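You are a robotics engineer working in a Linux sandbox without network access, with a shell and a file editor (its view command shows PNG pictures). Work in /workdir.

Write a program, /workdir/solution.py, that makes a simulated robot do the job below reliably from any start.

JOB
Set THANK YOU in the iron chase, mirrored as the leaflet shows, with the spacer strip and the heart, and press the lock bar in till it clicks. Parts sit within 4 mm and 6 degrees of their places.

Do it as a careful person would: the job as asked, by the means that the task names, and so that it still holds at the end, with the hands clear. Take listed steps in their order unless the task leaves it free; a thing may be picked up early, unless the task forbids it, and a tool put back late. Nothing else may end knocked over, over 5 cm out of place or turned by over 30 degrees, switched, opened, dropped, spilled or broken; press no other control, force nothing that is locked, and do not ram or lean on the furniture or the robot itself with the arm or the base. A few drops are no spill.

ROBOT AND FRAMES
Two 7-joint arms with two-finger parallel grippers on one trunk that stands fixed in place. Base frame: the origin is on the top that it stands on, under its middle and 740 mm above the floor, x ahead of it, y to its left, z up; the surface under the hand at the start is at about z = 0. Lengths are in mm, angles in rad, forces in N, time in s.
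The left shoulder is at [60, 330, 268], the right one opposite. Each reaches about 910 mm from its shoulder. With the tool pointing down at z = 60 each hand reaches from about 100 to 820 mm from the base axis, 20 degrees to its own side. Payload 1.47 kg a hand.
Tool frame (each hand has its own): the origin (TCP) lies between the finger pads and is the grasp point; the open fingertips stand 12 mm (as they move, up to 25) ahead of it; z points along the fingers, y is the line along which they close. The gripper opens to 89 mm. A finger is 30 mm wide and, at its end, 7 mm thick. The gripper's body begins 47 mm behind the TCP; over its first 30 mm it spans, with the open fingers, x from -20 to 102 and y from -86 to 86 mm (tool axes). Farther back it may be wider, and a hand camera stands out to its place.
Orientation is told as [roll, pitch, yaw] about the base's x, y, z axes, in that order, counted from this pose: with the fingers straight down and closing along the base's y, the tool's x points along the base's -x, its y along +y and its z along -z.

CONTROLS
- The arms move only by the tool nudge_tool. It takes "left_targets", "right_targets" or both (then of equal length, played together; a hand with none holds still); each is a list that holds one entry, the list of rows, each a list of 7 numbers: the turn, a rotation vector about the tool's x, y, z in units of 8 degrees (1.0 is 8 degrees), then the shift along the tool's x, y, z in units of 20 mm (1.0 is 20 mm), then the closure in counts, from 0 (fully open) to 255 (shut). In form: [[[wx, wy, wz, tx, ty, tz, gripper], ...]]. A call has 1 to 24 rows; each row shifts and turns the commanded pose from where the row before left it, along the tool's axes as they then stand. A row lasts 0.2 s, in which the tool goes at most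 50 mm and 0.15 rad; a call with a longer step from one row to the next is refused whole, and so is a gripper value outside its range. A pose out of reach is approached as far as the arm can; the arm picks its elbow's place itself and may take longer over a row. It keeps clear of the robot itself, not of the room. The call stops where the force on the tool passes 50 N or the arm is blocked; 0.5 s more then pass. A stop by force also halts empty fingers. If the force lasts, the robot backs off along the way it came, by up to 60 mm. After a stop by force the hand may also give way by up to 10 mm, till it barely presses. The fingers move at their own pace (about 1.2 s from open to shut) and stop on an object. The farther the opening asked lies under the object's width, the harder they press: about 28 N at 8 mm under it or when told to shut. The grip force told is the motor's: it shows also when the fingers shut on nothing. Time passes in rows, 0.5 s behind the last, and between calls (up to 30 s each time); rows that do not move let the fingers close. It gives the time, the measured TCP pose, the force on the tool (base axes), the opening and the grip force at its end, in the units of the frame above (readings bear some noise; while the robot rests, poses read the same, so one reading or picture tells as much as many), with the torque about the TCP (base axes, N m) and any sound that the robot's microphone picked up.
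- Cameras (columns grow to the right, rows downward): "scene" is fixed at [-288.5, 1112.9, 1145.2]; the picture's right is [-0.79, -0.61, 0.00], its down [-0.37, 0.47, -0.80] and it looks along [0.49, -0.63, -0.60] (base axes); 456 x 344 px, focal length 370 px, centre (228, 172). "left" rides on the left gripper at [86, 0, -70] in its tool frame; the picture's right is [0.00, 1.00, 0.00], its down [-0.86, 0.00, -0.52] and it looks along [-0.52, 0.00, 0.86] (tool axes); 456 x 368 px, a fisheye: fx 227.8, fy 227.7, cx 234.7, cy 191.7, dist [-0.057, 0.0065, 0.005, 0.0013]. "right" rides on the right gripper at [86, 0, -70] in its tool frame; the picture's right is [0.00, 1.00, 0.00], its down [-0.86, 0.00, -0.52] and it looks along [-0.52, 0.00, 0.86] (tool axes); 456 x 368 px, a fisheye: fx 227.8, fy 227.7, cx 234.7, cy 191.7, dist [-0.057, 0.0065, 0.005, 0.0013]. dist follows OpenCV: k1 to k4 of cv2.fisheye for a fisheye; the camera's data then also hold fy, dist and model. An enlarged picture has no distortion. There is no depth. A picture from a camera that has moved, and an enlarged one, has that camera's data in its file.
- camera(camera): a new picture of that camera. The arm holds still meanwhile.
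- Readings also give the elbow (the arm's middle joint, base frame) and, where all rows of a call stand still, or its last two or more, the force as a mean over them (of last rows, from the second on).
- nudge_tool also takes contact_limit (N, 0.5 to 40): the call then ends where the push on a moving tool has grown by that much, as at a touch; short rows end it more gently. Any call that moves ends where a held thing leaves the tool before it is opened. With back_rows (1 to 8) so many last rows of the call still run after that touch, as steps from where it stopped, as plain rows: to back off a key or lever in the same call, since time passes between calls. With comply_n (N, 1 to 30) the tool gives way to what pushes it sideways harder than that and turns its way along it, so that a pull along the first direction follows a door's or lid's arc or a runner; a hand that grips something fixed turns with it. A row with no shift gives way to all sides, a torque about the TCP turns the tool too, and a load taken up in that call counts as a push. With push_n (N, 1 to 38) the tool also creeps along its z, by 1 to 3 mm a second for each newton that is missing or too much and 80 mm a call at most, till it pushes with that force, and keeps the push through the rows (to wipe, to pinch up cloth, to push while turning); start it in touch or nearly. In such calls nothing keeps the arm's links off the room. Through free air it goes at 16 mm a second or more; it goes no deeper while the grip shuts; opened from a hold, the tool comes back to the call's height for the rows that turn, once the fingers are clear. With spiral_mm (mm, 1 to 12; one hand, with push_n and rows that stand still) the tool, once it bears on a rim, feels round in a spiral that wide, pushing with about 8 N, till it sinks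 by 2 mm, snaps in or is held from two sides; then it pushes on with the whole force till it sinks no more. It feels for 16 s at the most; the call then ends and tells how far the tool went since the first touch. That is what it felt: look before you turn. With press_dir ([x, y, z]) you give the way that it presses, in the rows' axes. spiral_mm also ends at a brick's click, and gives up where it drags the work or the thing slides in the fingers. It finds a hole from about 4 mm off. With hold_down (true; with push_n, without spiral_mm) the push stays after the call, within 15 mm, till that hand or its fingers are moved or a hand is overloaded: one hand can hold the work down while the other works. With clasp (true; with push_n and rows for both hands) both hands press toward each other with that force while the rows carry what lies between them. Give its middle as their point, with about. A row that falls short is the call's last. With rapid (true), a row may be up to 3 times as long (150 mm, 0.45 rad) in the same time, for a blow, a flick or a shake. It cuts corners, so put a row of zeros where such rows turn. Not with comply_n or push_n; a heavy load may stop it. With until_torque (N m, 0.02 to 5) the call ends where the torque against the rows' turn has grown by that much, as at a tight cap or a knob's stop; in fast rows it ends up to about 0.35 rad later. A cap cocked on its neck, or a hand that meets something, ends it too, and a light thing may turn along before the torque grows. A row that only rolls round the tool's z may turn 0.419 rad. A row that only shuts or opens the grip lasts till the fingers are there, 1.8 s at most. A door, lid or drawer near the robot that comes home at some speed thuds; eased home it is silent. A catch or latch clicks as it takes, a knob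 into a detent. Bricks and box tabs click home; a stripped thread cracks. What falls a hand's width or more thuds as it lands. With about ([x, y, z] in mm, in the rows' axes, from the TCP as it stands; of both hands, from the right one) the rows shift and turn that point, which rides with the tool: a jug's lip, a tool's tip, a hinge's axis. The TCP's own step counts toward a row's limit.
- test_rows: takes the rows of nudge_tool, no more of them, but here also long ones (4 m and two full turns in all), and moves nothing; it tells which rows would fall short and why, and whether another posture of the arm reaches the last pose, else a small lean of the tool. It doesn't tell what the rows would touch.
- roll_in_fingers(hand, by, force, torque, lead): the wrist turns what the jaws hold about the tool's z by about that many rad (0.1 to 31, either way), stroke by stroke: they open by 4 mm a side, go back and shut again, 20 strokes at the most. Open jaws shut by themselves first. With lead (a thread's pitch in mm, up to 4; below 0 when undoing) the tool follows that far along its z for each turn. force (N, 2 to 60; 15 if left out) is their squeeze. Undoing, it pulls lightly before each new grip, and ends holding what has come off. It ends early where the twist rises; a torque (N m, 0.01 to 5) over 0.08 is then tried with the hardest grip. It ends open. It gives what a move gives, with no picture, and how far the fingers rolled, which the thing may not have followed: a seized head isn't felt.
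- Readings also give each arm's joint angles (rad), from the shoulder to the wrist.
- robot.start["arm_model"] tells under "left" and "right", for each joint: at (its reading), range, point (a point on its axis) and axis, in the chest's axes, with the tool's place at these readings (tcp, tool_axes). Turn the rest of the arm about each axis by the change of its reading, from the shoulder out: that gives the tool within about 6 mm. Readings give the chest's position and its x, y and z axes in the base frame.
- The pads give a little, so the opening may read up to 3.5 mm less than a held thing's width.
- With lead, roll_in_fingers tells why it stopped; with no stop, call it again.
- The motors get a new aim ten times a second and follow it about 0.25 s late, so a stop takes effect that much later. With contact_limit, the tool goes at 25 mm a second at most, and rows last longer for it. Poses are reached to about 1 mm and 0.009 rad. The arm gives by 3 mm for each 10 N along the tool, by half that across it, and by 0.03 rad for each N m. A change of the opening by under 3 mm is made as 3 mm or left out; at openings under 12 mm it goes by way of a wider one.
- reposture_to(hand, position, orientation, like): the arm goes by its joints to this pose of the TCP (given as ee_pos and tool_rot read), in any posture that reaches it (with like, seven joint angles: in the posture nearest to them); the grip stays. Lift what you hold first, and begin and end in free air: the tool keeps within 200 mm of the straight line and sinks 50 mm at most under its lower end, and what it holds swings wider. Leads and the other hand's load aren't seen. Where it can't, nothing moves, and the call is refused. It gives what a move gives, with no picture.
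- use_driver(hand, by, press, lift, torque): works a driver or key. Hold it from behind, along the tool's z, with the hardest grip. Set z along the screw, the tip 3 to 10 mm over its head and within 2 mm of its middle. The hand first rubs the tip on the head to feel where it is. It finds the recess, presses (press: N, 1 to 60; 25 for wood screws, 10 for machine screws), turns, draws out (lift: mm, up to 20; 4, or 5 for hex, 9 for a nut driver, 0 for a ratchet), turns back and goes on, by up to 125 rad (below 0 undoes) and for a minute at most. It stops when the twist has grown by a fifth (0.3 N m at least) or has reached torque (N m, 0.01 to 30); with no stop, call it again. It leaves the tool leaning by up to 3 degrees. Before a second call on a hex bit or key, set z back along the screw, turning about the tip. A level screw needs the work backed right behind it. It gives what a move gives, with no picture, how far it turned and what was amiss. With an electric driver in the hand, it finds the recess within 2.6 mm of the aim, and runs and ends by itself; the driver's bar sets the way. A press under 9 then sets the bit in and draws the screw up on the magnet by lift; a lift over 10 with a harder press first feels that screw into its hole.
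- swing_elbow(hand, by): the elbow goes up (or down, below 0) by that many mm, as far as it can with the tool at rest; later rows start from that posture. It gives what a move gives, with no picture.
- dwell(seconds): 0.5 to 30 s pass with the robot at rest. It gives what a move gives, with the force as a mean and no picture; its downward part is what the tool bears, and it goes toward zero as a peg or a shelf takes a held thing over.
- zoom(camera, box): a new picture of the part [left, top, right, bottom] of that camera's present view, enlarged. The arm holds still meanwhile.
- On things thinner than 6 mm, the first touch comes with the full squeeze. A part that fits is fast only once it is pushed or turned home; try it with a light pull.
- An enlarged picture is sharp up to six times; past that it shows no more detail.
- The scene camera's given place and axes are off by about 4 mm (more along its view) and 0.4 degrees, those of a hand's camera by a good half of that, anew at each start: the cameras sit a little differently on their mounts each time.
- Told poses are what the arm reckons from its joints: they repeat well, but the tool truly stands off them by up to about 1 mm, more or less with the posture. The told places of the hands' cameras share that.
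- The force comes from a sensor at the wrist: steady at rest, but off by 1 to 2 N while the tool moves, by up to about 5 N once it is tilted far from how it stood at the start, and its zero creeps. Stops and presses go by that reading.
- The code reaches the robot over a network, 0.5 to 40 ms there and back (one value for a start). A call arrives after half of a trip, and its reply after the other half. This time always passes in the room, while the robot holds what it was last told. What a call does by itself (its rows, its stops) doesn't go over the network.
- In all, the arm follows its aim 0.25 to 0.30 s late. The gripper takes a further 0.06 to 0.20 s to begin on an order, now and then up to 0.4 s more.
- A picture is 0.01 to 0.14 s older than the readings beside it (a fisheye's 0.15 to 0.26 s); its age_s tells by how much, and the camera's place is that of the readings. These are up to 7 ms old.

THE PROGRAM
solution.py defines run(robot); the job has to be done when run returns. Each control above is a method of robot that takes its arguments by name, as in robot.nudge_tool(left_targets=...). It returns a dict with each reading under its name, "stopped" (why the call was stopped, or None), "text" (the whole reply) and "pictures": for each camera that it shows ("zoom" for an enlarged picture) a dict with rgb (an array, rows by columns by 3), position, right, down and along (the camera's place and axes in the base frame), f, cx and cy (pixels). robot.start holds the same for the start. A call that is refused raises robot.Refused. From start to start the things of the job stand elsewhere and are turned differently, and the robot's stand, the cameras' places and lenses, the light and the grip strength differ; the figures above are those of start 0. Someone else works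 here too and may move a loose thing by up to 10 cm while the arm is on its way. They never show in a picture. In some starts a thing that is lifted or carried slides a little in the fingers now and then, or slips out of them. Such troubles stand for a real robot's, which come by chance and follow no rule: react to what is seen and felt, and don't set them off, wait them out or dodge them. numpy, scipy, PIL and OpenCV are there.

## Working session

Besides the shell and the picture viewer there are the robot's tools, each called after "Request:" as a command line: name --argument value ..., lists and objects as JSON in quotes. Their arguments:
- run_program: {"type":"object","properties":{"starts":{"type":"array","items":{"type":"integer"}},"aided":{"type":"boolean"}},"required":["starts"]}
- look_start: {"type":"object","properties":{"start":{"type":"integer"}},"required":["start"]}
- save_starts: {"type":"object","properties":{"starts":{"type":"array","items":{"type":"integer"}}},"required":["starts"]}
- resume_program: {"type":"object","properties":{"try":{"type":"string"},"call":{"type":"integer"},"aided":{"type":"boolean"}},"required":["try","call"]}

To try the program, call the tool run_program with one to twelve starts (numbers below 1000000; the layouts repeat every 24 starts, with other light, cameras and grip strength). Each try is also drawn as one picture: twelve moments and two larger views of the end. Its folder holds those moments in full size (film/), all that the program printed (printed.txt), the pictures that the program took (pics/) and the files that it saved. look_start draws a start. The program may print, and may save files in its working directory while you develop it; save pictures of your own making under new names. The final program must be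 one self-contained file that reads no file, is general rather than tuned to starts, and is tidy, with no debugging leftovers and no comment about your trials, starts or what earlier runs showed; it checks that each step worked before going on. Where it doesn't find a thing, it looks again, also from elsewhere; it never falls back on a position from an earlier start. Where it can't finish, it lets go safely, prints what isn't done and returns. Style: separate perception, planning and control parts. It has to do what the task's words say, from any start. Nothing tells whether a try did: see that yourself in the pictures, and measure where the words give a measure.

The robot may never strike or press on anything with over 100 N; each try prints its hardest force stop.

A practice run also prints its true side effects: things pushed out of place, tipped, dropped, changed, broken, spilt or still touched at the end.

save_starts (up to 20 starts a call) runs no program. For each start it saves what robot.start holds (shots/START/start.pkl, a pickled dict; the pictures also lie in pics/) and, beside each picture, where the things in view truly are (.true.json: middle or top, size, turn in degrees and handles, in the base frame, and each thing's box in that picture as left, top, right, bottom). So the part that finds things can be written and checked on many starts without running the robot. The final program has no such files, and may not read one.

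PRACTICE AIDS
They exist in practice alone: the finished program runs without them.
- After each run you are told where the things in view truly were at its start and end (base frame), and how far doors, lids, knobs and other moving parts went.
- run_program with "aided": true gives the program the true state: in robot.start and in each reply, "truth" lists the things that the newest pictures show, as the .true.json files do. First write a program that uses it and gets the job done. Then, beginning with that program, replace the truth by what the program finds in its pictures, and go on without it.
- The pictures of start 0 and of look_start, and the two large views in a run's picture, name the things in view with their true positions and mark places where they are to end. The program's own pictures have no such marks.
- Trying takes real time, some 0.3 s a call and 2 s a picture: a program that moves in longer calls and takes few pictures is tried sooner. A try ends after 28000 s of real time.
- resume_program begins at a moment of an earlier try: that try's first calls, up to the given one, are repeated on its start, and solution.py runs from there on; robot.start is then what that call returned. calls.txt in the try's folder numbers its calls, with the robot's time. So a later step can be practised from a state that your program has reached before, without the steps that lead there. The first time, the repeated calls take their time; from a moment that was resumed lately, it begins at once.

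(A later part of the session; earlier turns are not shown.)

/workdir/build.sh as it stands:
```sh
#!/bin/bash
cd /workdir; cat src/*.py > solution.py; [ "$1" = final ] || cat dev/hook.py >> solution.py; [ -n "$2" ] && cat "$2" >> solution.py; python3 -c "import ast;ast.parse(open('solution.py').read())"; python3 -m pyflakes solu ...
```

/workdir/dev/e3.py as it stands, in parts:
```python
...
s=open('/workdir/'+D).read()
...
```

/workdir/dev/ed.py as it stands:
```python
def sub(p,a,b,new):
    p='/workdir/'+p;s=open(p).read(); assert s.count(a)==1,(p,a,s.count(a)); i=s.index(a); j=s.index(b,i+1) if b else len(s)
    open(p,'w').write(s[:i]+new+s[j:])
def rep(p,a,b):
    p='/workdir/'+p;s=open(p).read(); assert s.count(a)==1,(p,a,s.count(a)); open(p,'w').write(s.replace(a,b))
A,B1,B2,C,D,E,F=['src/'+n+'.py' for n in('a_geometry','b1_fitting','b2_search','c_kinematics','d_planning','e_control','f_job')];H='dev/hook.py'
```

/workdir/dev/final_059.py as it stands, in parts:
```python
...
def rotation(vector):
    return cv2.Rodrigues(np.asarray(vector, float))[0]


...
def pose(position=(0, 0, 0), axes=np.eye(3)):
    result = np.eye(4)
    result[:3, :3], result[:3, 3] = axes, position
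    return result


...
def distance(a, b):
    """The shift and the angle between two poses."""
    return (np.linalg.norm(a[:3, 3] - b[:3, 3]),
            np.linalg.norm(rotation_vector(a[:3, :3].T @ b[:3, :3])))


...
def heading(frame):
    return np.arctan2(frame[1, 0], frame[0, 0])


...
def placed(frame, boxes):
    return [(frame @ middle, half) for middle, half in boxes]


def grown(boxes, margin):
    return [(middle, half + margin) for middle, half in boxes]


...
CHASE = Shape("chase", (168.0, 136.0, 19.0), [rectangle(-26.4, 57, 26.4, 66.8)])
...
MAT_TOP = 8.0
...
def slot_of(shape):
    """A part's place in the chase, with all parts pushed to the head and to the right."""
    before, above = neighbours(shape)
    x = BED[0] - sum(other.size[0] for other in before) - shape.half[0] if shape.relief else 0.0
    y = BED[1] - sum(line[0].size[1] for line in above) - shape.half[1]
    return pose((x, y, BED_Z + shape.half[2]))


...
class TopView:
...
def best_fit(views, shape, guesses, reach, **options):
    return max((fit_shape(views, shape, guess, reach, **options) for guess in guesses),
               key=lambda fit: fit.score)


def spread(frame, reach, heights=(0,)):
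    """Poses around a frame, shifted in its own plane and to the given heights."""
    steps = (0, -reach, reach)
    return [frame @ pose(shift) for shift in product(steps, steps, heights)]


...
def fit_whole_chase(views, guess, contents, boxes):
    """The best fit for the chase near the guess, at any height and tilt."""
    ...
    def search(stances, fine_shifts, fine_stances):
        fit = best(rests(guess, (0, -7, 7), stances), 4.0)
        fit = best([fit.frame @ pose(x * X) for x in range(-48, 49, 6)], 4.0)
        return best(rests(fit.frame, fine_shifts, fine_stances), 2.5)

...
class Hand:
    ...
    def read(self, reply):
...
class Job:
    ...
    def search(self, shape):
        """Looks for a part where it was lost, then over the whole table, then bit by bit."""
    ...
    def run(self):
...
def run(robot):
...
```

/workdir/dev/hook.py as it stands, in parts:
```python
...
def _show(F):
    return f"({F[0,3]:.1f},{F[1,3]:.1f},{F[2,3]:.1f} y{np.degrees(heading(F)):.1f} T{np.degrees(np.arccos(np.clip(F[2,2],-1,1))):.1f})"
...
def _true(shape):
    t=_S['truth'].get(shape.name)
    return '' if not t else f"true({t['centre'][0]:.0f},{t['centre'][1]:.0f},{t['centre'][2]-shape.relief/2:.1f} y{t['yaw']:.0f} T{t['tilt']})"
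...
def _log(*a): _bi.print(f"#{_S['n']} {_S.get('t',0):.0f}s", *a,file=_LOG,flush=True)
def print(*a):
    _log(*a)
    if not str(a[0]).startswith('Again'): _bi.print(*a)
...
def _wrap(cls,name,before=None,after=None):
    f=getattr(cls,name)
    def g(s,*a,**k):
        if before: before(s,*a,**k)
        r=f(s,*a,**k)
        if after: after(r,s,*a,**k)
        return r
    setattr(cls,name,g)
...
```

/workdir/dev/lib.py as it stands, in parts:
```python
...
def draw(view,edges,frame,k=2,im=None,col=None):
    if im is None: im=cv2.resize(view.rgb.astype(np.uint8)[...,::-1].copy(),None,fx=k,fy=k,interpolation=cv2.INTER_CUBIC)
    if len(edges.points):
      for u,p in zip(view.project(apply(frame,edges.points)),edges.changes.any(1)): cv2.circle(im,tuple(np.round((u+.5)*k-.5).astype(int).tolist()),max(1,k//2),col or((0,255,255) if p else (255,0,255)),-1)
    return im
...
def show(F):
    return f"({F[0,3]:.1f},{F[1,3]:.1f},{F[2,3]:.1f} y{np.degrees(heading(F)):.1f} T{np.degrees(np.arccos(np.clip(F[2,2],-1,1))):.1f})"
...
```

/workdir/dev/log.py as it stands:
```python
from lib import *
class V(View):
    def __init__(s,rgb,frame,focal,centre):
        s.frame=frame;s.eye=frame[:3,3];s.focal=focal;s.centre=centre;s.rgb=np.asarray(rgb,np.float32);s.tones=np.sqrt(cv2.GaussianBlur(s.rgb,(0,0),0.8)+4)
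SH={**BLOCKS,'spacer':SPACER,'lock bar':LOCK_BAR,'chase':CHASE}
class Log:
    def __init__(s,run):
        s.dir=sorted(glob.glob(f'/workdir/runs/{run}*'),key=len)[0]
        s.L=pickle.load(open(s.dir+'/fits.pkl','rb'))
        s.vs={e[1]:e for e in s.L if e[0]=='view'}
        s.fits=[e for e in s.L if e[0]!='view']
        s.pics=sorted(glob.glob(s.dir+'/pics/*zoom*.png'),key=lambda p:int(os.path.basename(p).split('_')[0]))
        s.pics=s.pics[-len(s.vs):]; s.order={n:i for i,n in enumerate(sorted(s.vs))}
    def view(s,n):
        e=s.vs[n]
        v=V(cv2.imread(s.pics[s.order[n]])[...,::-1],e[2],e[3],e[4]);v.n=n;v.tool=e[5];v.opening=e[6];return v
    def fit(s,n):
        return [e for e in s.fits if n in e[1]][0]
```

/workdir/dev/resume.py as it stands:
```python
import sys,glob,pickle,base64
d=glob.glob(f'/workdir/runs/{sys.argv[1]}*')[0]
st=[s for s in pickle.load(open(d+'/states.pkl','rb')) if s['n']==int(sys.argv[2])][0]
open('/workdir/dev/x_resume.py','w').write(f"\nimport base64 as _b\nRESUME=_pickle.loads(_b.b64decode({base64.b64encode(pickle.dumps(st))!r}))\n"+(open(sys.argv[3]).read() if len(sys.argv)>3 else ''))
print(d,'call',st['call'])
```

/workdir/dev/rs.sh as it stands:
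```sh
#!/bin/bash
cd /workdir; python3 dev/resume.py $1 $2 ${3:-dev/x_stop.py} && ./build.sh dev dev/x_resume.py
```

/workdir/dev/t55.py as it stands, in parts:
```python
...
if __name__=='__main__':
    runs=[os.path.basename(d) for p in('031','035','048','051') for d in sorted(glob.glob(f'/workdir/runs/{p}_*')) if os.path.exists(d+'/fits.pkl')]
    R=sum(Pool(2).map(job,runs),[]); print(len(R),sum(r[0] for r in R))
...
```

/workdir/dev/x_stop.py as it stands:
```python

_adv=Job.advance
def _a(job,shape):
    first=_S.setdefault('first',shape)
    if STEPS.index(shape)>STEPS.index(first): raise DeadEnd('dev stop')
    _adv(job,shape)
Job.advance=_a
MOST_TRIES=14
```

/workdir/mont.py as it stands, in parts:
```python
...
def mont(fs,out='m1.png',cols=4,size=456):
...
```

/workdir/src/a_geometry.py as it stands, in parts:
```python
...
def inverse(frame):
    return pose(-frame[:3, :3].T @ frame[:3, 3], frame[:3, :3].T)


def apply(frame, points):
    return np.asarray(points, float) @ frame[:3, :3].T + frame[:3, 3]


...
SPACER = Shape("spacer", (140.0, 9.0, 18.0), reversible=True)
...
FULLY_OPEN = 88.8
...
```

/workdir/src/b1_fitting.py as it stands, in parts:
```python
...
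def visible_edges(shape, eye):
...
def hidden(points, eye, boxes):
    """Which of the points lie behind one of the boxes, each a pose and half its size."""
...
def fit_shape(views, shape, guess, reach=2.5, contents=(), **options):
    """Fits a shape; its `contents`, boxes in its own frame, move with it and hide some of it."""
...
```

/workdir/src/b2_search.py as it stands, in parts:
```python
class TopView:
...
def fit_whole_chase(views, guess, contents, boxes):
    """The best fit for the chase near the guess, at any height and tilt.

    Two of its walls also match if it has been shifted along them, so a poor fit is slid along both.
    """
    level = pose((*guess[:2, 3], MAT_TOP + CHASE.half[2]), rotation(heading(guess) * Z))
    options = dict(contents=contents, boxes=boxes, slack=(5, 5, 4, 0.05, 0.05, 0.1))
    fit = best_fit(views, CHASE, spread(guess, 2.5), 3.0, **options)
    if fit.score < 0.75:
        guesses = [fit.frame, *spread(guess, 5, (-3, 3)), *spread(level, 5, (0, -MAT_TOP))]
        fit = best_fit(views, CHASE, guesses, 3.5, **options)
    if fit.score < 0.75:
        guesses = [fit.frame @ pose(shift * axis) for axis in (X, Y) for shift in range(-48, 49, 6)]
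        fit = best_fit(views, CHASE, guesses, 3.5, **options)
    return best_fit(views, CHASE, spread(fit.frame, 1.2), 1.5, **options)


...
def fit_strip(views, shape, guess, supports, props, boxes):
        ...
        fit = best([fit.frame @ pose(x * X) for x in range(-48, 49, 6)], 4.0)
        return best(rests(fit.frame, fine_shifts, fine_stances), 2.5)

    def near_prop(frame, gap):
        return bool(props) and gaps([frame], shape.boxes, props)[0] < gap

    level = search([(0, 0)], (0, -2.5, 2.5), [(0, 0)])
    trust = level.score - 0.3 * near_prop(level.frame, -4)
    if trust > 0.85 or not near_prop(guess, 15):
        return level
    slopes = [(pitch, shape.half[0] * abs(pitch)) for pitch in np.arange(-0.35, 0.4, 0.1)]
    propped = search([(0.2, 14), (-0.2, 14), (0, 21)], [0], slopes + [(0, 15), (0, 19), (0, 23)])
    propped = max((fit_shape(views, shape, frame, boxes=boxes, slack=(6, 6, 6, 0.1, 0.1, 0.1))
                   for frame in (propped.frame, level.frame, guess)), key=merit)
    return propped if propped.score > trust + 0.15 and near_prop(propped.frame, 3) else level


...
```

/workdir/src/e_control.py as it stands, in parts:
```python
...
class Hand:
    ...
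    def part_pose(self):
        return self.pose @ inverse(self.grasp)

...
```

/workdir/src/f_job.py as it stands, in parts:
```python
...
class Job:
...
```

```bash
cd /workdir && cat > dev/t63.py <<'E'
import sys; sys.path.insert(0,'/workdir/dev')
from log import *
import re
from multiprocessing import Pool
cv2.setNumThreads(1)
OLD={}; exec(open('/workdir/dev/final_059.py').read(),OLD)
def job(run):
    L=Log(run); out=[]; rng=np.random.default_rng(len(run)+int(run[-1]))
    lines=[l for l in open(L.dir+'/log.txt') if re.search(r's (chase |SEATED)',l)]
    es=iter([e for e in L.fits if e[0]=='chase']); seated=set(); cases=[]
    for l in lines:
        if 'SEATED' in l: seated.add(re.search(r'SEATED (.*) misfit',l).group(1)); continue
        e=next(es)
        if 'above' in l and e[4]>.6: cases.append((e,set(seated)))
    for e,seated in (cases[-2:] if run.startswith('061') else cases[1::4]):
        vs=[L.view(n) for n in e[1]]; cont=grown([p for n in seated for p in placed(slot_of(SH[n]),SH[n].boxes)],1.5)
        if run.startswith('061'):
            f=fit_whole_chase(vs,e[5],cont,list(e[6])); print(run,e[1],'%.2f'%f.score,show(f.frame)); continue
        a=rng.uniform(0,2*np.pi); r=rng.uniform(6,35); a=np.round(a/(np.pi/2))*np.pi/2+rng.normal()*.25
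        g=e[3]@pose(r*np.array([np.cos(a),np.sin(a),0]),rotation(rng.normal()*.06*Z))
        f=fit_whole_chase(vs,g,cont,list(e[6])); o=OLD['fit_whole_chase'](vs,g,cont,list(e[6])) if 0 else old(vs,g,cont,list(e[6]))
        out.append((run,e[1][0],round(r),round(e[4],2),round(f.score,2),round(distance(f.frame,e[3])[0],1),round(o.score,2),round(distance(o.frame,e[3])[0],1)))
    return out
def old(views,guess,contents,boxes):
    level = pose((*guess[:2, 3], MAT_TOP + CHASE.half[2]), rotation(heading(guess) * Z))
    options = dict(contents=contents, boxes=boxes, slack=(5, 5, 4, 0.05, 0.05, 0.1))
    fit = best_fit(views, CHASE, spread(guess, 2.5), 3.0, **options)
    if fit.score < 0.75:
        guesses = [fit.frame, *spread(guess, 5, (-3, 3)), *spread(level, 5, (0, -MAT_TOP))]
        fit = best_fit(views, CHASE, guesses, 3.5, **options)
    return best_fit(views, CHASE, spread(fit.frame, 1.2), 1.5, **options)
if __name__=='__main__':
    runs=['061_start240']+[os.path.basename(d) for p in('031','035','048') for d in sorted(glob.glob(f'/workdir/runs/{p}_*')) if os.path.exists(d+'/fits.pkl')]
    R=sum(Pool(2).map(job,runs),[]); A=np.array([r[2:] for r in R],float)
    for name,s,d in(('new',A[:,2],A[:,3]),('old',A[:,4],A[:,5])):
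        print(name,len(A),'right',((s>.6)&(d<3)).sum(),'rejected',(s<=.6).sum(),'wrong',((s>.6)&(d>=3)).sum(),np.sort(s[(s>.6)&(d>=3)]))
    for r in R:
        if r[4]>.6 and r[5]>=3: print(*r)
E
time python3 dev/t63.py 2>&1 | tail -30
```

```text
061_start240 [256, 257] 0.88 (305.0,144.4,16.3 y-83.3 T0.6)
061_start240 [299, 300] 0.94 (305.5,142.6,16.4 y-83.4 T0.8)
new 62 right 45 rejected 6 wrong 11 [0.68 0.7  0.76 0.76 0.78 0.8  0.81 0.82 0.86 0.87 0.89]
old 62 right 5 rejected 37 wrong 20 [0.61 0.63 0.64 0.64 0.66 0.66 0.67 0.69 0.69 0.7  0.71 0.73 0.73 0.74 0.76 0.76 0.78 0.8  0.82 0.89]
031_start146 441 10 0.92 0.76 11.8 0.76 11.8
031_start156 378 10 0.94 0.8 12.3 0.8 12.3
031_start165 471 6 0.87 0.89 12.2 0.89 12.2
031_start165 1170 19 0.87 0.87 12.2 0.48 11.7
031_start165 1541 31 0.9 0.86 17.2 0.39 35.5
035_start149 89 24 0.85 0.68 12.4 0.39 17.2
048_start146 442 10 0.93 0.78 12.0 0.78 12.0
048_start172 353 23 0.94 0.81 29.4 0.69 29.0
048_start174 103 18 0.89 0.76 12.0 0.76 12.0
048_start175 570 35 0.76 0.7 47.9 0.37 30.3
048_start176 378 10 0.95 0.82 12.4 0.82 12.4
real	2m29.971s
user	4m31.995s
sys	0m0.226s
```

```bash
cd /workdir && cat > dev/t64.py <<'E'
import sys; sys.path.insert(0,'/workdir/dev')
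from log import *
import re
def cases(run):
    L=Log(run)
    lines=[l for l in open(L.dir+'/log.txt') if re.search(r's (chase |SEATED)',l)]
    es=iter([e for e in L.fits if e[0]=='chase']); seated=set(); out=[]
    for l in lines:
        if 'SEATED' in l: seated.add(re.search(r'SEATED (.*) misfit',l).group(1)); continue
        e=next(es)
        if 'above' in l and e[4]>.6: out.append((e,grown([p for n in seated for p in placed(slot_of(SH[n]),SH[n].boxes)],1.5)))
    return L,out
if __name__=='__main__':
  ims=[]
  for run,n in (('031_start165',471),('031_start165',1170),('048_start176',378),('048_start174',103)):
    L,cs=cases(run); e,cont=[c for c in cs if c[0][1][0]==n][0]; vs=[L.view(k) for k in e[1]]
    o=dict(contents=cont,boxes=list(e[6]),slack=(5,5,4,.05,.05,.1))
    fs=[fit_shape(vs,CHASE,e[3]@pose(s),3.0,**o) for s in (0*X,12*X,-12*X,12*Y,-12*Y)]
    print(run,n,[(round(f.score,2),f.count,(inverse(e[3])@f.frame)[:3,3].round(0).tolist()) for f in fs])
    f=max(fs[1:],key=lambda f:f.score*(distance(f.frame,e[3])[0]>5))
    for v in vs:
        ed=visible_edges(CHASE,apply(inverse(f.frame),v.eye)); ed=ed[~hidden(ed.points,apply(inverse(f.frame),v.eye),cont)]
        ims.append(draw(v,ed,f.frame,1))
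  mont(ims,cols=4,size=380)
E
python3 dev/t64.py; grep -n "^CHASE" -A3 src/a_geometry.py; sed -n '/^def wall_edges/,/^def chase_edges/p' src/b1_fitting.py
```

```text
031_start165 471 [(np.float64(0.87), 432, [0.0, -0.0, -0.0]), (np.float64(0.67), 413, [12.0, -0.0, -0.0]), (np.float64(0.68), 412, [-12.0, 0.0, 0.0]), (np.float64(0.48), 420, [0.0, 12.0, -0.0]), (np.float64(0.89), 227, [-0.0, -12.0, -0.0])]
031_start165 1170 [(np.float64(0.87), 432, [-0.0, -0.0, 0.0]), (np.float64(0.68), 412, [12.0, -0.0, -0.0]), (np.float64(0.68), 412, [-12.0, -0.0, 0.0]), (np.float64(0.48), 420, [0.0, 12.0, -0.0]), (np.float64(0.87), 233, [-0.0, -12.0, -0.0])]
048_start176 378 [(np.float64(0.95), 421, [-0.0, 0.0, -0.0]), (np.float64(0.75), 401, [12.0, -1.0, 0.0]), (np.float64(0.82), 382, [-12.0, -0.0, 0.0]), (np.float64(0.47), 411, [-0.0, 12.0, -0.0]), (np.float64(0.77), 260, [-0.0, -12.0, -0.0])]
048_start174 103 [(np.float64(0.89), 580, [0.0, 0.0, -0.0]), (np.float64(0.74), 585, [12.0, -0.0, 0.0]), (np.float64(0.76), 570, [-12.0, -0.0, 0.0]), (np.float64(0.48), 588, [-0.0, 12.0, 0.0]), (np.float64(0.48), 558, [0.0, -12.0, -0.0])]
196:CHASE = Shape("chase", (168.0, 136.0, 19.0), [rectangle(-26.4, 57, 26.4, 66.8)])
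197-STRIPS = (SPACER, LOCK_BAR)
198-
199-BED = np.array([71.15, 55.15])          # half the room inside the chase
def wall_edges(inner):
    """The top and the foot of the chase's outer or inner walls."""
    half = BED + RIM_BEVEL if inner else CHASE.half[:2] - RIM_BEVEL
    outline = np.array(rectangle(*-half, *half))[::-1 if inner else 1]
    return [outline_edges([outline], height, 3.0, 3.0, BRIGHTER)
            for height in (CHASE.half[2], -CHASE.half[2] + RIM_BEVEL)]


def chase_edges(eye):
```

View /workdir/m1.png

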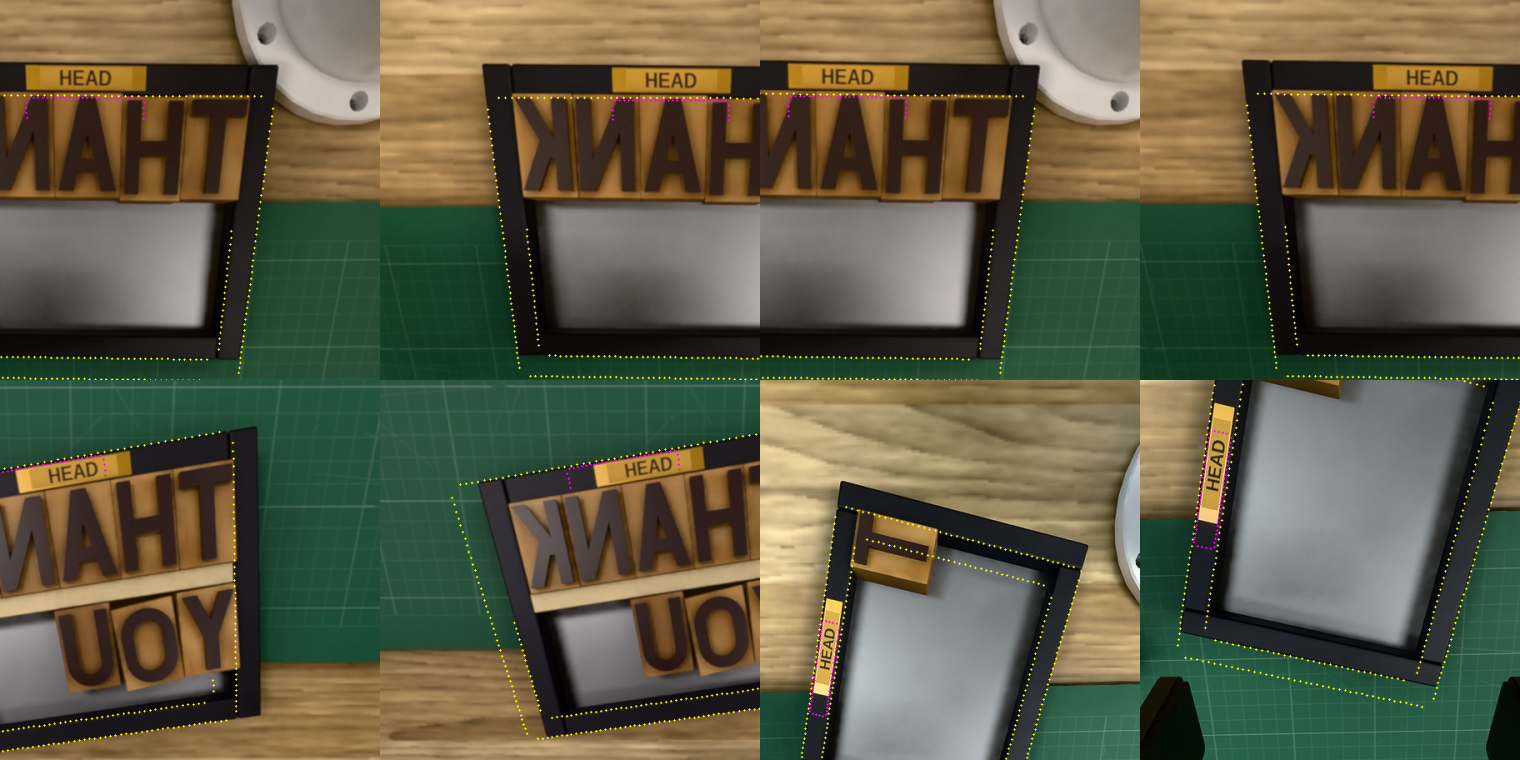

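```bash
cd /workdir && python3 - <<'E'
import sys; sys.path.insert(0,'dev')
from ed import *
rep(B2,"Two of its walls also match if it has been shifted along them, so a poor fit is slid along both.","Two of its walls still match when it has been shifted along them, so such shifts are tried.")
rep(B2,'''    if fit.score < 0.75:
        guesses = [fit.frame @ pose(shift * axis) for axis in (X, Y) for shift in range(-48, 49, 6)]
        fit = best_fit(views, CHASE, guesses, 3.5, **options)
''','''    for axis in (Y, X):
        fit = max([fit] + [fit_shape(views, CHASE, fit.frame @ pose(shift * axis), 3.5, **options)
                           for shift in range(-48, 49, 6) if shift], key=lambda one: one.evidence)
''')
s=open('dev/t63.py').read()
s=s.replace("o=OLD['fit_whole_chase'](vs,g,cont,list(e[6])) if 0 else old(vs,g,cont,list(e[6]))","o=fit_whole_chase(vs,e[5],cont,list(e[6]))").replace("('old',","('logged guess',").replace("if r[4]>.6 and r[5]>=3","if r[4]>.6 and r[5]>=3 or r[7]>1 or r[6]<r[3]-.03")
open('dev/t63.py','w').write(s)
E
time python3 dev/t63.py 2>&1 | tail -30
```

```text
061_start240 [256, 257] 0.88 (305.0,144.4,16.3 y-83.3 T0.6)
061_start240 [299, 300] 0.94 (305.5,142.6,16.4 y-83.4 T0.8)
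new 62 right 54 rejected 2 wrong 6 [0.67 0.7  0.72 0.84 0.86 0.89]
logged guess 62 right 62 rejected 0 wrong 0 []
031_start145 403 6 0.87 0.72 12.2 0.87 0.0
031_start151 287 33 0.83 0.7 18.3 0.83 0.0
031_start165 722 35 0.88 0.89 12.2 0.88 0.0
031_start165 1541 31 0.9 0.86 17.2 0.9 0.0
048_start171 207 33 0.88 0.67 17.3 0.88 0.0
048_start175 570 35 0.76 0.84 19.7 0.82 0.1
real	2m36.156s
user	4m55.012s
sys	0m0.290s
```

```bash
cd /workdir && python3 dev/t57.py 2>&1 | tail -16; sed -i "s/('031','035','048','051')/('031','035','048','051','061')/" dev/t55.py; time python3 dev/t55.py 2>&1 | tail -18
```

```text
210 4 0.86 0.56 [-3.9 -0.9 -0.1] [0.  0.5 1.1] 0.39
254 7 0.92 0.72 [-1.3 -8.7 -4.5] [-90.   -0.2   0.2] 7.14
263 5 0.90 0.87 [-1.9 -9.   0. ] [-0.   0.  -0.2] 2.58
284 4 0.94 0.97 [-1.9 -0.3 15.8] [ 0.2 11.9  0.3] 2.44
369 10 0.89 0.97 [-2.1 -0.4 18.1] [ 0.2 12.7  0.3] 2.78
425 10 0.84 0.98 [-1.2 -0.3 17.2] [-0.2 13.5  0.4] 2.65
542 11 0.91 0.99 [-1.  -0.4 16.2] [-0.4 12.9  0.5] 2.50
604 9 0.90 0.97 [-4.2 -0.3 15.6] [0.7 6.4 0. ] 2.40
616 4 0.85 0.98 [-1.6 -0.  18. ] [-0.6 12.9  0.3] 2.77
654 4 0.83 0.99 [ 0.3  1.1 23.8] [-0.2 19.9 -0.3] 3.67
660 4 0.84 0.98 [-1.7 -0.1 18.1] [-0.7 12.9  0.4] 2.79
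712 11 0.85 0.98 [-1.6 -0.4 18.2] [-0.5 12.8  0.4] 2.80
775 11 0.84 0.80 [-0.8  0.  -0. ] [ 0. -0.  0.] 0.08
837 11 0.84 0.98 [-1.3 -0.3 18.7] [-0.4 12.9  0.3] 2.88
915 13 0.87 0.90 [ 0.2  0.2 -0. ] [-0. -0.  0.] 0.06
1002 4 0.73 0.87 [ 0.1  0.3 -0. ] [-0. -0.  0.] 0.09
114 5
031_start156 439 lock bar old 0.91 (250.6,493.1,16.1 y4.2 T90.0) new 0.91 (250.6,493.1,16.1 y4.2 T90.0) true(251,493,16.0 y-176 T90)
031_start156 553 lock bar old 0.78 (289.4,179.2,22.1 y102.8 T0.4) new 0.93 (288.1,178.6,22.6 y102.9 T6.9) true(290,180,23.0 y-77 T0)
035_start149 382 spacer old 0.85 (295.2,-11.8,17.0 y72.7 T0.0) new 0.95 (300.5,4.0,36.0 y72.6 T2.0) true(303,7,36.0 y73 T0)
035_start149 387 spacer old 0.89 (293.7,-16.7,17.0 y72.6 T0.0) new 0.98 (301.8,8.1,36.4 y72.6 T0.4) true(303,7,36.0 y73 T0)
061_start240 393 spacer old 0.81 (268.4,140.2,15.1 y100.4 T89.7) new 0.98 (268.8,137.9,16.0 y100.2 T91.7) true(270,138,17.0 y-80 T90)
real	1m1.166s
user	1m55.105s
sys	0m0.386s
```

```bash
cd /workdir && python3 - <<'E'
import sys; sys.path.insert(0,'dev')
from ed import *
rep(B2,"if trust > 0.85 or not near_prop(guess, 15):","if trust > (0.85 if shape is SPACER else 0.7) or not near_prop(guess, 15):")
E
cat > dev/x_prop.py <<'E'

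_sv=Job.run
def _rr(job):
    w=job.world
    for h in job.hands.values():
        h.aim=h.pose.copy(); h.closure=float(np.clip((FULLY_OPEN-h.opening)/.35,0,255))
    job.active=min(job.hands.values(),key=lambda h:np.linalg.norm(h.pose[:2,3]-w.chase[:2,3]))
    w.loose[SPACER]=w.chase@slot_of(SPACER); w.glimpsed.add(SPACER)
    _sv(job)
Job.run=_rr
E
cat dev/x_stop.py >> dev/x_prop.py; dev/rs.sh 061_start240 192 dev/x_prop.py
```

```text
/workdir/runs/061_start240 call 192
2835 solution.py
```

Request:
resume_program --try "060_start240" --call 283 --aided true

```text
start 240: the program ran to its end; ended at 460 s after 10 calls; force stops 0; side effects: none; picture: runs/063_start240/film.png
truly, at the start (base frame, mm): iron chase middle [295.0, 150.0, 18.0], turned -90.0 degrees; letter t block middle [494.0, 337.0, 20.0], turned -112.0 degrees; letter h block middle [349.0, -5.0, 20.0], turned -102.0 degrees; letter a block middle [195.0, 473.0, 16.0], turned -158.0 degrees; letter n block middle [137.0, 35.0, 12.0], turned -172.0 degrees; letter k block middle [221.0, 561.0, 20.0], turned 134.0 degrees; letter y block middle [339.0, 359.0, 20.0], turned -84.0 degrees; letter o block middle [416.0, 303.0, 20.0], turned -75.0 degrees; letter u block middle [238.0, -94.0, 20.0], turned -6.0 degrees; heart block middle [357.0, -91.0, 20.0], turned -75.0 degrees; spacer strip middle [207.0, 305.0, 17.0], turned 158.0 degrees; lock bar middle [399.0, 413.0, 16.0], turned 90.0 degrees; letter e block middle [275.0, 370.0, 20.0], turned -86.0 degrees; letter l block middle [360.0, 510.0, 20.0], turned -100.0 degrees; green work mat middle [360.0, 150.0, 4.0], turned -90.0 degrees; receipt printer plug middle [820.0, -20.0, 186.0], turned 90.0 degrees
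truly, at the end (base frame, mm): iron chase middle [295.0, 150.0, 18.0], turned -90.0 degrees; letter t block middle [329.0, 93.0, 24.0], turned -90.0 degrees; letter h block middle [329.0, 120.0, 24.0], turned 90.0 degrees; letter a block middle [329.0, 149.0, 24.0], turned -90.0 degrees; letter n block middle [329.0, 179.0, 24.0], turned 90.0 degrees; letter k block middle [329.0, 207.0, 24.0], turned -90.0 degrees; letter y block middle [339.0, 359.0, 20.0], turned -84.0 degrees; letter o block middle [416.0, 303.0, 20.0], turned -75.0 degrees; letter u block middle [238.0, -94.0, 20.0], turned -6.0 degrees; heart block middle [357.0, -91.0, 20.0], turned -75.0 degrees; spacer strip middle [304.0, 152.0, 29.0], turned -90.0 degrees; lock bar middle [399.0, 413.0, 16.0], turned 90.0 degrees
Not done: Y, O, U, heart, lock bar, the click; dev stop.
```

```bash
cd /workdir; cat runs/063_start240/log.txt | cut -c1-220; cat runs/063_start240/calls.txt | tail -12; cat runs/063_start240/printed.txt
```

```text
#192 0s STATE spacer right [ 1.3  0.2  0.1  2.1 -0.4  0.8  1.6]
#197 450s chase above 0.91 (295.2,149.9,16.8 y-90.1 T0.8) true(295,150,18.0 y-90 T0) [0.10 0.28 0.27 r[0.3 0.2 0. ]]
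#199 450s measure spacer True 0.86 (303.9,151.2,20.4 y-90.0 T0.8) true(304,152,29.0 y-90 T6) vs guess [0.04 7.87 0.00 r[-0.  -0.   0.1]]
#199 450s SEATED spacer misfit 0.14 [-1.36 0.17 0.00 r[-0.  -0.   0.1]]
#199 450s STATE Y right [ 0.6  0.3  0.3  2.   0.3  0.8 -1.6]
#199 450s Not done: Y, O, U, heart, lock bar, the click; dev stop.
#202 460s real 309 cpu 3
282 441.4 s nudge_tool
283 443.3 s nudge_tool
284 444.3 s nudge_tool
285 444.3 s test_rows
286 449.7 s nudge_tool
287 449.7 s zoom
288 449.8 s zoom
289 451.4 s zoom
290 451.5 s zoom
291 452.1 s test_rows
292 457.4 s nudge_tool
293 460.2 s nudge_tool
Not done: Y, O, U, heart, lock bar, the click; dev stop.
```

```bash
cd /workdir && sed -n '188,206p' runs/060_start240/calls.txt | tr '\n' ';'; echo; sed -n '188,206p' runs/061_start240/calls.txt | tr '\n' ';'; cat > dev/x_sp.py <<'E'

_wrap(Job,'sink',after=lambda r,s,h,sp,he,d=0:_log('   truth',_true(h.part or SPACER),'est',h.part and _show(h.part_pose())))
_wrap(Job,'lower',before=lambda s,h,he:_log('   truth',_true(h.part),'est',_show(h.part_pose())))
E
cat dev/x_stop.py >> dev/x_sp.py; dev/rs.sh 061_start240 192 dev/x_sp.py
```

```text
188 306.2 s nudge_tool;189 309.4 s nudge_tool;190 309.4 s zoom;191 309.5 s zoom;192 310.2 s zoom;193 310.8 s test_rows;194 316.3 s nudge_tool;195 317.3 s nudge_tool;196 318.9 s nudge_tool;197 318.9 s test_rows;198 324.3 s nudge_tool;199 328.8 s nudge_tool;200 328.9 s zoom;201 328.9 s zoom;202 329.8 s test_rows;203 331.2 s nudge_tool;204 332.9 s nudge_tool;205 334.7 s nudge_tool;206 336.1 s nudge_tool;
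188 303.2 s test_rows;189 306.0 s nudge_tool;190 306.0 s zoom;191 306.0 s zoom;192 306.6 s zoom;193 308.5 s test_rows;194 313.9 s nudge_tool;195 315.2 s nudge_tool;196 316.6 s nudge_tool;197 316.6 s test_rows;198 322.8 s nudge_tool;199 328.1 s nudge_tool;200 329.2 s swing_elbow;201 329.3 s zoom;202 329.3 s zoom;203 330.1 s test_rows;204 331.4 s nudge_tool;205 333.2 s nudge_tool;206 335.2 s nudge_tool;/workdir/runs/061_start240 call 192
2828 solution.py
```

Request:
resume_program --try "060_start240" --call 192 --aided true

```text
start 240: the program ran to its end; ended at 508 s after 160 calls; force stops 0; side effects: none; picture: runs/064_start240/film.png
truly, at the start (base frame, mm): iron chase middle [295.0, 150.0, 18.0], turned -90.0 degrees; letter t block middle [494.0, 337.0, 20.0], turned -112.0 degrees; letter h block middle [349.0, -5.0, 20.0], turned -102.0 degrees; letter a block middle [195.0, 473.0, 16.0], turned -158.0 degrees; letter n block middle [137.0, 35.0, 12.0], turned -172.0 degrees; letter k block middle [221.0, 561.0, 20.0], turned 134.0 degrees; letter y block middle [339.0, 359.0, 20.0], turned -84.0 degrees; letter o block middle [416.0, 303.0, 20.0], turned -75.0 degrees; letter u block middle [238.0, -94.0, 20.0], turned -6.0 degrees; heart block middle [357.0, -91.0, 20.0], turned -75.0 degrees; spacer strip middle [207.0, 305.0, 17.0], turned 158.0 degrees; lock bar middle [399.0, 413.0, 16.0], turned 90.0 degrees; letter e block middle [275.0, 370.0, 20.0], turned -86.0 degrees; letter l block middle [360.0, 510.0, 20.0], turned -100.0 degrees; green work mat middle [360.0, 150.0, 4.0], turned -90.0 degrees; receipt printer plug middle [820.0, -20.0, 186.0], turned 90.0 degrees
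truly, at the end (base frame, mm): iron chase middle [295.0, 150.0, 18.0], turned -90.0 degrees; letter t block middle [329.0, 93.0, 24.0], turned -90.0 degrees; letter h block middle [329.0, 120.0, 24.0], turned 90.0 degrees; letter a block middle [329.0, 149.0, 24.0], turned -90.0 degrees; letter n block middle [329.0, 179.0, 24.0], turned 90.0 degrees; letter k block middle [329.0, 207.0, 24.0], turned -90.0 degrees; letter y block middle [339.0, 359.0, 20.0], turned -84.0 degrees; letter o block middle [416.0, 303.0, 20.0], turned -75.0 degrees; letter u block middle [238.0, -94.0, 20.0], turned -6.0 degrees; heart block middle [357.0, -91.0, 20.0], turned -75.0 degrees; spacer strip middle [304.0, 149.0, 21.0], turned -90.0 degrees; lock bar middle [399.0, 413.0, 16.0], turned 90.0 degrees
Not done: Y, O, U, heart, lock bar, the click; dev stop.
```

```bash
cd /workdir; cat runs/064_start240/log.txt | cut -c1-200 | head -70
```

```text
#192 0s STATE spacer left [ 1.6 -1.  -1.3  2.6 -0.8  1.2 -1.4]
#192 0s  plan spacer right 0 2.2 False
#193 0s   TEST left hand would fall short: row 10, 11, 12, 13, 14, 15, 16, 17, 18 (row 10: the arm would meet the other arm; short by 6.0 mm and 0.017 rad; no clear posture reaches the last pose from 
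#194 0s   TEST left hand would fall short: row 12, 13, 14, 15, 16, 17, 18 (row 12: the arm would meet the other arm; short by 49.0 mm and 0.244 rad; no clear posture reaches the last pose from here)
#195 0s   TEST left hand would fall short: row 12, 13, 14, 15, 16, 17, 18 (row 12: the arm would meet the other arm; short by 25.0 mm and 0.0 rad; no clear posture reaches the last pose from here)
#196 0s   TEST left hand would fall short: row 12, 13, 14, 15, 16, 17, 18 (row 12: the arm would meet the other arm; short by 37.0 mm and 0.157 rad; no clear posture reaches the last pose from here)
#197 0s   TEST left hand would fall short: row 11, 12, 13, 14, 15, 16, 17, 18 (row 11: the arm would meet the other arm; short by 8.0 mm and 0.07 rad; no clear posture reaches the last pose from here)
#198 0s   TEST left hand would fall short: row 12, 13, 14, 15, 16, 17, 18 (row 12: the arm would meet the other arm; short by 49.0 mm and 0.0 rad; no clear posture reaches the last pose from here)
#199 0s   TEST left hand would fall short: row 12, 13, 14, 15, 16, 17, 18 (row 12: the arm would meet the other arm; short by 12.0 mm and 0.017 rad; no clear posture reaches the last pose from here)
#200 0s   TEST left hand would fall short: row 11, 12, 13, 14, 15, 16, 17, 18 (row 11: the arm would meet the other arm; short by 32.0 mm and 0.244 rad; no clear posture reaches the last pose from her
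#201 0s   TEST left hand would fall short: row 10, 11, 12, 13, 14, 15, 16, 17, 18 (row 10: joint 1 at its end (1 is at the shoulder); short by 6.0 mm and 0.017 rad; no clear posture reaches the last p
#202 0s   TEST left hand would fall short: row 11, 12, 13, 14, 15, 16, 17, 18 (row 11: the arm would meet the other arm; short by 33.0 mm and 0.506 rad; no clear posture reaches the last pose from her
#203 0s   TEST left hand would fall short: row 11, 12, 13, 14, 15, 16, 17, 18 (row 11: the arm would meet the other arm; short by 6.0 mm and 0.0 rad; no clear posture reaches the last pose from here)
#204 0s   TEST left hand would fall short: row 7, 8, 9, 10, 11, 12, 13, 14, 15, 16, 17, 18 (row 7: the arm would meet the robot's body; short by 6.0 mm and 0.105 rad; no clear posture reaches the last
#205 0s   TEST left hand would fall short: row 12, 13, 14, 15, 16, 17, 18 (row 12: the arm would meet the other arm; short by 33.0 mm and 0.209 rad; no clear posture reaches the last pose from here)
#206 0s   TEST left hand would fall short: row 11, 12, 13, 14, 15, 16, 17, 18 (row 11: the arm would meet the other arm; short by 29.0 mm and 0.332 rad; no clear posture reaches the last pose from her
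#207 0s   TEST left hand would fall short: row 9, 10, 11, 12, 13, 14, 15, 16, 17, 18 (row 9: the arm would meet the robot's body; short by 25.0 mm and 0.314 rad; no clear posture reaches the last pose
#208 313s   short left [94.36  3.14] [302. 197. 166.] [ 1.5 -1.1 -1.1  2.7 -0.7  1.3 -1.3] [ 0.2 -0.5 -0.1]
#213 321s   TEST right hand would fall short: row 8, 9, 10, 11, 12, 13, 14, 15, 16, 17, 18, 19 (row 8: the arm is stretched; short by 3.0 mm and 0.0 rad; no clear posture reaches the last pose from he
#214 321s   TEST right hand would fall short: row 8, 9, 10, 11, 12, 13, 14, 15, 16, 17, 18, 19 (row 8: the arm is stretched; short by 62.0 mm and 0.0 rad; no clear posture reaches the last pose from h
#215 321s   TEST right hand would fall short: row 8, 9, 10, 11, 12, 13, 14, 15, 16, 17, 18, 19 (row 8: joint 7 at its end (1 is at the shoulder); short by 71.0 mm and 0.227 rad; no clear posture reach
#215 321s Again: the arm does not get there.
#215 321s STATE spacer right [-0.4  0.  -0.9  1.7  0.   1.4 -1.4]
#215 321s  plan spacer right 0 2.7 False
#216 321s   TEST right hand would fall short: row 8, 9, 10, 11, 12, 13, 14, 15, 16, 17, 18, 19 (row 8: the arm is stretched; short by 25.0 mm and 0.035 rad; no clear posture reaches the last pose from
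#217 321s   TEST right hand would fall short: row 8, 9, 10, 11, 12, 13, 14, 15, 16, 17, 18, 19 (row 8: the arm is stretched; short by 52.0 mm and 0.0 rad; no clear posture reaches the last pose from h
#218 321s   TEST right hand would fall short: row 8, 9, 10, 11, 12, 13, 14, 15, 16, 17, 18, 19 (row 8: joint 7 at its end (1 is at the shoulder); short by 79.0 mm and 0.244 rad; no clear posture reach
#218 321s Again: the arm does not get there.
#218 321s STATE spacer right [-0.4  0.  -0.9  1.7  0.   1.4 -1.4]
#218 321s  plan spacer left 0 2.8 False
#223 329s measure spacer True 0.88 (204.5,305.0,16.1 y-22.1 T5.9) true(206,305,17.0 y158 T7) vs guess [-0.55 0.45 0.04 r[ 0.  -0.4  0.3]]
#224 329s PICK spacer left open 23.0 tuck 0 grasp [12.8  0.  22. ] [ 0.85  0.   -0.52] goal False
#233 341s held spacer 0.21 [-0.62 -0.61 3.97 r[  0.  -11.8  -0.1]] w8.7
#235 341s chase hover 0.64 (293.9,151.8,16.9 y-90.3 T0.5) true(295,150,18.0 y-90 T0) [-1.78 -1.01 0.38 r[-0.   0.  -0.1]]
#235 341s    truth true(284,152,55.0 y90 T16) est (283.5,154.0,59.6 y-90.3 T12.1)
#237 345s  sink False to 15.0 True (array([ -3.2, -19.6,  20.4]), array([-1., -1., -2.]))
#237 345s    truth true(284,154,36.0 y90 T1) est (282.7,155.0,40.6 y-90.2 T3.8)
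#241 347s held spacer 0.94 [0.13 0.03 0.30 r[-0.   0.7  0. ]] w8.7
#243 347s chase hover 0.79 (293.6,151.7,17.0 y-89.9 T0.5) true(295,150,18.0 y-90 T0) [0.07 -0.27 0.13 r[-0.   0.   0.3]]
#243 347s    truth true(284,154,52.0 y90 T4) est (283.2,155.2,56.9 y-90.3 T0.5)
#245 351s  sink False to 15.0 True (array([ -3.4, -19. ,  20.7]), array([-1., -2., -1.]))
#245 351s    truth true(284,154,36.0 y90 T1) est (283.1,155.1,41.1 y-89.7 T3.8)
#249 353s held spacer 0.96 [0.21 0.08 -0.21 r[-0.1  0.   0. ]] w8.7
#251 353s chase hover 0.79 (293.5,151.8,17.1 y-89.8 T0.5) true(295,150,18.0 y-90 T0) [-0.05 -0.07 0.11 r[-0.   0.   0.2]]
#251 353s    truth true(283,154,52.0 y90 T4) est (282.2,155.2,56.7 y-90.1 T0.2)
#253 357s  sink False to 15.0 True (array([ -3.8, -19.4,  19.6]), array([-1., -1., -2.]))
#253 357s    truth true(283,155,35.0 y90 T1) est (282.6,155.5,40.1 y-90.0 T4.2)
#255 359s Again: the spacer does not go in.
#256 368s release spacer [-3.44 -19.10 24.21 r[ 0.  -0.1  0.1]] F [-0.6 -1.2 -2.1]
#258 370s STATE spacer left [ 1.6  0.1 -0.6  2.3 -0.3  1.4 -0.4]
#263 378s chase above 0.93 (294.5,150.0,16.6 y-90.1 T0.6) true(295,150,18.0 y-90 T0) [1.75 0.96 -0.50 r[ 0.1  0.  -0.3]]
#268 387s chase above 0.89 (294.3,151.8,16.5 y-90.1 T0.7) true(295,150,18.0 y-90 T0) [-1.78 -0.18 -0.10 r[ 0.1  0.4 -0. ]]
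#269 387s measure T True 0.96 (325.8,93.3,19.1 y-90.0 T2.6) true(326,93,22.4 y-90 T0) vs guess [2.38 -1.30 -2.00 r[ 0.8 -2.4  0.2]]
#269 387s SEATED T misfit 0.31 [0.78 -2.50 -2.00 r[ 0.8 -2.4  0.2]]
#270 387s measure H True 0.93 (328.7,121.7,19.9 y-90.1 T0.8) true(329,120,22.4 y90 T0) vs guess [1.46 1.49 -1.35 r[-0.   0.1 -0. ]]
#270 387s SEATED H misfit 0.21 [-0.14 0.29 -1.35 r[-0.   0.1 -0. ]]
#271 387s measure A True 0.92 (328.5,151.0,18.0 y-90.0 T3.6) true(328,149,22.4 y-90 T0) vs guess [1.25 1.24 -3.48 r[2.8 0.8 0.1]]
#271 387s SEATED A misfit 0.54 [-0.42 0.04 -3.48 r[2.8 0.8 0.1]]
#272 387s measure N True 0.89 (328.4,180.4,20.0 y-90.5 T0.6) true(329,179,22.4 y90 T0) vs guess [1.48 1.11 -1.52 r[-0.1 -0.  -0.3]]
#272 387s SEATED N misfit 0.23 [-0.35 -0.09 -1.52 r[-0.1 -0.  -0.3]]
#273 387s measure K True 0.88 (328.3,208.3,21.8 y-90.5 T0.9) true(329,207,22.4 y-90 T0) vs guess [1.02 0.98 0.06 r[-0.3  0.5 -0.3]]
#273 387s SEATED K misfit 0.08 [-0.78 -0.22 0.06 r[-0.3  0.5 -0.3]]
#273 387s STATE spacer left [ 1.6 -1.  -1.3  2.6 -0.7  1.2 -1.4]
#280 392s world [538. 129. 552.] chase (294.3,151.8,16.5 y-90.1 T0.7) missing [] off []
#280 392s  plan spacer right 0 0.4 False
#284 418s   TEST right hand would fall short: row 9, 10, 11, 12, 13, 14, 15, 16, 17, 18, 19 (row 9: the arm is stretched; short by 46.0 mm and 0.035 rad; no clear posture reaches the last pose from he
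#285 418s   TEST right hand would fall short: row 9, 10, 11, 12, 13, 14, 15, 16, 17, 18, 19 (row 9: the arm is stretched; short by 62.0 mm and 0.0 rad; no clear posture reaches the last pose from here
#286 418s   TEST right hand would fall short: row 9, 10, 11, 12, 13, 14, 15, 16, 17, 18, 19 (row 9: the arm is stretched; short by 17.0 mm and 0.035 rad; no clear posture reaches the last pose from he
#286 418s Again: the arm does not get there.
#286 418s STATE spacer right [-0.4  0.  -0.9  1.7  0.   1.4 -1.4]
```

```bash
cd /workdir && cat > dev/t65.py <<'E'
import re,glob,numpy as np,collections
C=collections.defaultdict(list)
for f in sorted(glob.glob('/workdir/runs/*/log.txt')):
    if int(f.split('/')[-2][:3])<28: continue
    L=open(f).read().split('\n')
    for i,l in enumerate(L):
        m=re.search(r'PICK (spacer|lock bar) .*grasp \[.*?\] \[(.*?)\] goal False',l)
        if not m: continue
        z=round(float(m.group(2).split()[2]),1); rest=[]
        for k in L[i+1:]:
            if 'STATE' in k: break
            rest.append(k)
        t='\n'.join(rest)
        if 'offered' in t or 'chase hover' not in t and 'does not sit' not in t: continue
        a=re.search(r'Again: (.*)',t)
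        C[m.group(1),z].append((a.group(1)[-18:] if a else 'ok',t.count('sink False')))
for k in sorted(C): print(k,len(C[k]),collections.Counter(C[k]))
E
python3 dev/t65.py; sed -n '/def free_places/,/def resting_place/p' src/d_planning.py; sed -n 70,200p runs/064_start240/log.txt | grep -v TEST | cut -c1-170
```

```text
('lock bar', -0.3) 2 Counter({('ar in the fingers.', 0): 1, ('ok', 0): 1})
('lock bar', 0.0) 22 Counter({('ok', 0): 18, ('ok', 2): 2, ('ok', 1): 2})
('spacer', -0.5) 4 Counter({('ok', 0): 2, ('gers as it should.', 0): 1, ('er does not go in.', 3): 1})
('spacer', -0.3) 1 Counter({('ok', 0): 1})
('spacer', 0.0) 43 Counter({('er does not go in.', 3): 22, ('ok', 0): 18, ('ok', 2): 1, ('se may have moved.', 0): 1, ('right in its slot.', 0): 1})
('spacer', 0.3) 1 Counter({('ok', 0): 1})
('spacer', 0.5) 2 Counter({('ok', 0): 2})
    def free_places(self, shape, up):
        """Poses on the mat with the side `up` on top, between the arms and clear of all else."""
        middle, half = self.world.mat
        spots = np.array(list(product(range(250, 480, 25), range(-300, 301, 25))))
        others = (self.world.things(shape) + self.world.leaflet_boxes()
                  + [(place, shape.half + 20) for place in self.world.blocked])
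        places = []
        for angle in np.arange(8) * np.pi / 4:
            frames = np.array([pose((*spot, MAT_TOP), rotation(angle * Z))
                               for spot in spots]) @ lying(shape, up)
            corners = (inverse(middle) @ frames @ np.c_[CORNERS * shape.half, np.ones(8)].T)[:, :2]
            free = np.flatnonzero((abs(corners).max(2) < half[:2] - 12).all(1)
                                  & (gaps(frames, shape.boxes, others) > 28))
            nearest = {free[np.hypot(*((spots[free] - near) * (2, 1)).T).argmin()]
                       for near in ((370, 0), (340, 130), (340, -130)) if len(free)}
            places += [frames[k] for k in nearest]
        return places

    def putdowns(self, shape, pickups, goals):
        """Each pickup with each goal (pose, cost) at which that hand can leave the part."""
        transfers = []
        for arm in self.arms:
            pairs = list(product(sorted((one for one in pickups if one.arm is arm),
                                        key=lambda one: one.cost)[:12], goals))
            if pairs:
                costs, _ = self.holding_costs(arm, shape, [goal for _, (goal, _) in pairs],
                                              [one.grasp for one, _ in pairs])
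                transfers += [replace(one, goal=goal, cost=one.cost + cost + more)
                              for (one, (goal, cost)), more in zip(pairs, costs) if more < np.inf]
        return transfers

    def resting_place(self, arm, shape, grasp):
#286 418s STATE spacer right [-0.4  0.  -0.9  1.7  0.   1.4 -1.4]
#286 418s  plan spacer right 0 0.4 False
#292 418s Again: the arm does not get there.
#292 418s STATE spacer right [-0.4  0.  -0.9  1.7  0.   1.4 -1.4]
#292 418s  plan spacer left 0 0.4 False
#298 428s measure spacer True 0.97 (284.3,155.5,28.9 y90.4 T5.4) true(284,154,29.0 y90 T6) vs guess [-0.59 -0.63 -3.02 r[ 0.6  4.3 -0.1]]
#299 428s PICK spacer left open 23.0 tuck 0 grasp [ 0.   0.  22.5] [1. 0. 0.] goal False
#309 445s held spacer 0.99 [1.13 -0.88 -0.05 r[ 0.   0.3 -0.1]] w8.7
#311 445s chase hover 0.86 (293.7,151.2,16.6 y-90.1 T0.7) true(295,150,18.0 y-90 T0) [0.58 -0.61 0.13 r[0. 0. 0.]]
#311 445s    truth true(283,155,54.0 y-90 T2) est (282.4,153.0,54.9 y-90.2 T1.1)
#313 449s  sink True to 15.0 False (array([ -3.5, -19.5,  15.6]), array([-0., -0., -1.]))
#313 449s    truth true(283,157,35.0 y-90 T3) est (282.6,154.7,35.7 y-90.2 T4.3)
#314 452s  slide touch False (array([  4.6, -19.3,  14.8]), array([ 0., -0., -1.]))
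#317 457s  sink True to 0.3 False (array([  3.6, -19.2,   3. ]), array([ 0., -0., -1.]))
#317 457s    truth true(284,150,22.0 y-90 T1) est (283.1,147.6,23.0 y-90.2 T1.0)
#317 457s release spacer [3.61 -19.20 2.99 r[-0.3  0.6 -0.1]] F [ 0.2 -0.1 -0.8]
#319 459s PUSH 19.2
#335 476s chase hover 0.83 (294.3,149.7,16.7 y-90.0 T0.7) true(295,150,18.0 y-90 T0) [1.48 0.55 0.06 r[-0. -0.  0.]]
#347 498s chase above 0.89 (294.3,151.8,16.4 y-90.2 T0.8) true(295,150,18.0 y-90 T0) [-2.07 -0.01 -0.31 r[ 0.1 -0.  -0.1]]
#349 498s measure spacer True 0.91 (303.1,151.0,20.1 y-90.0 T0.8) true(304,149,21.0 y-90 T0) vs guess [2.17 8.11 0.10 r[-0.   0.   0.2]]
#349 498s SEATED spacer misfit 0.08 [0.77 0.23 0.10 r[-0.   0.   0.2]]
#349 498s STATE Y left [ 1.5 -0.7 -1.2  2.6 -0.5  1.  -1.6]
#349 498s Not done: Y, O, U, heart, lock bar, the click; dev stop.
#352 508s real 444 cpu 44
```

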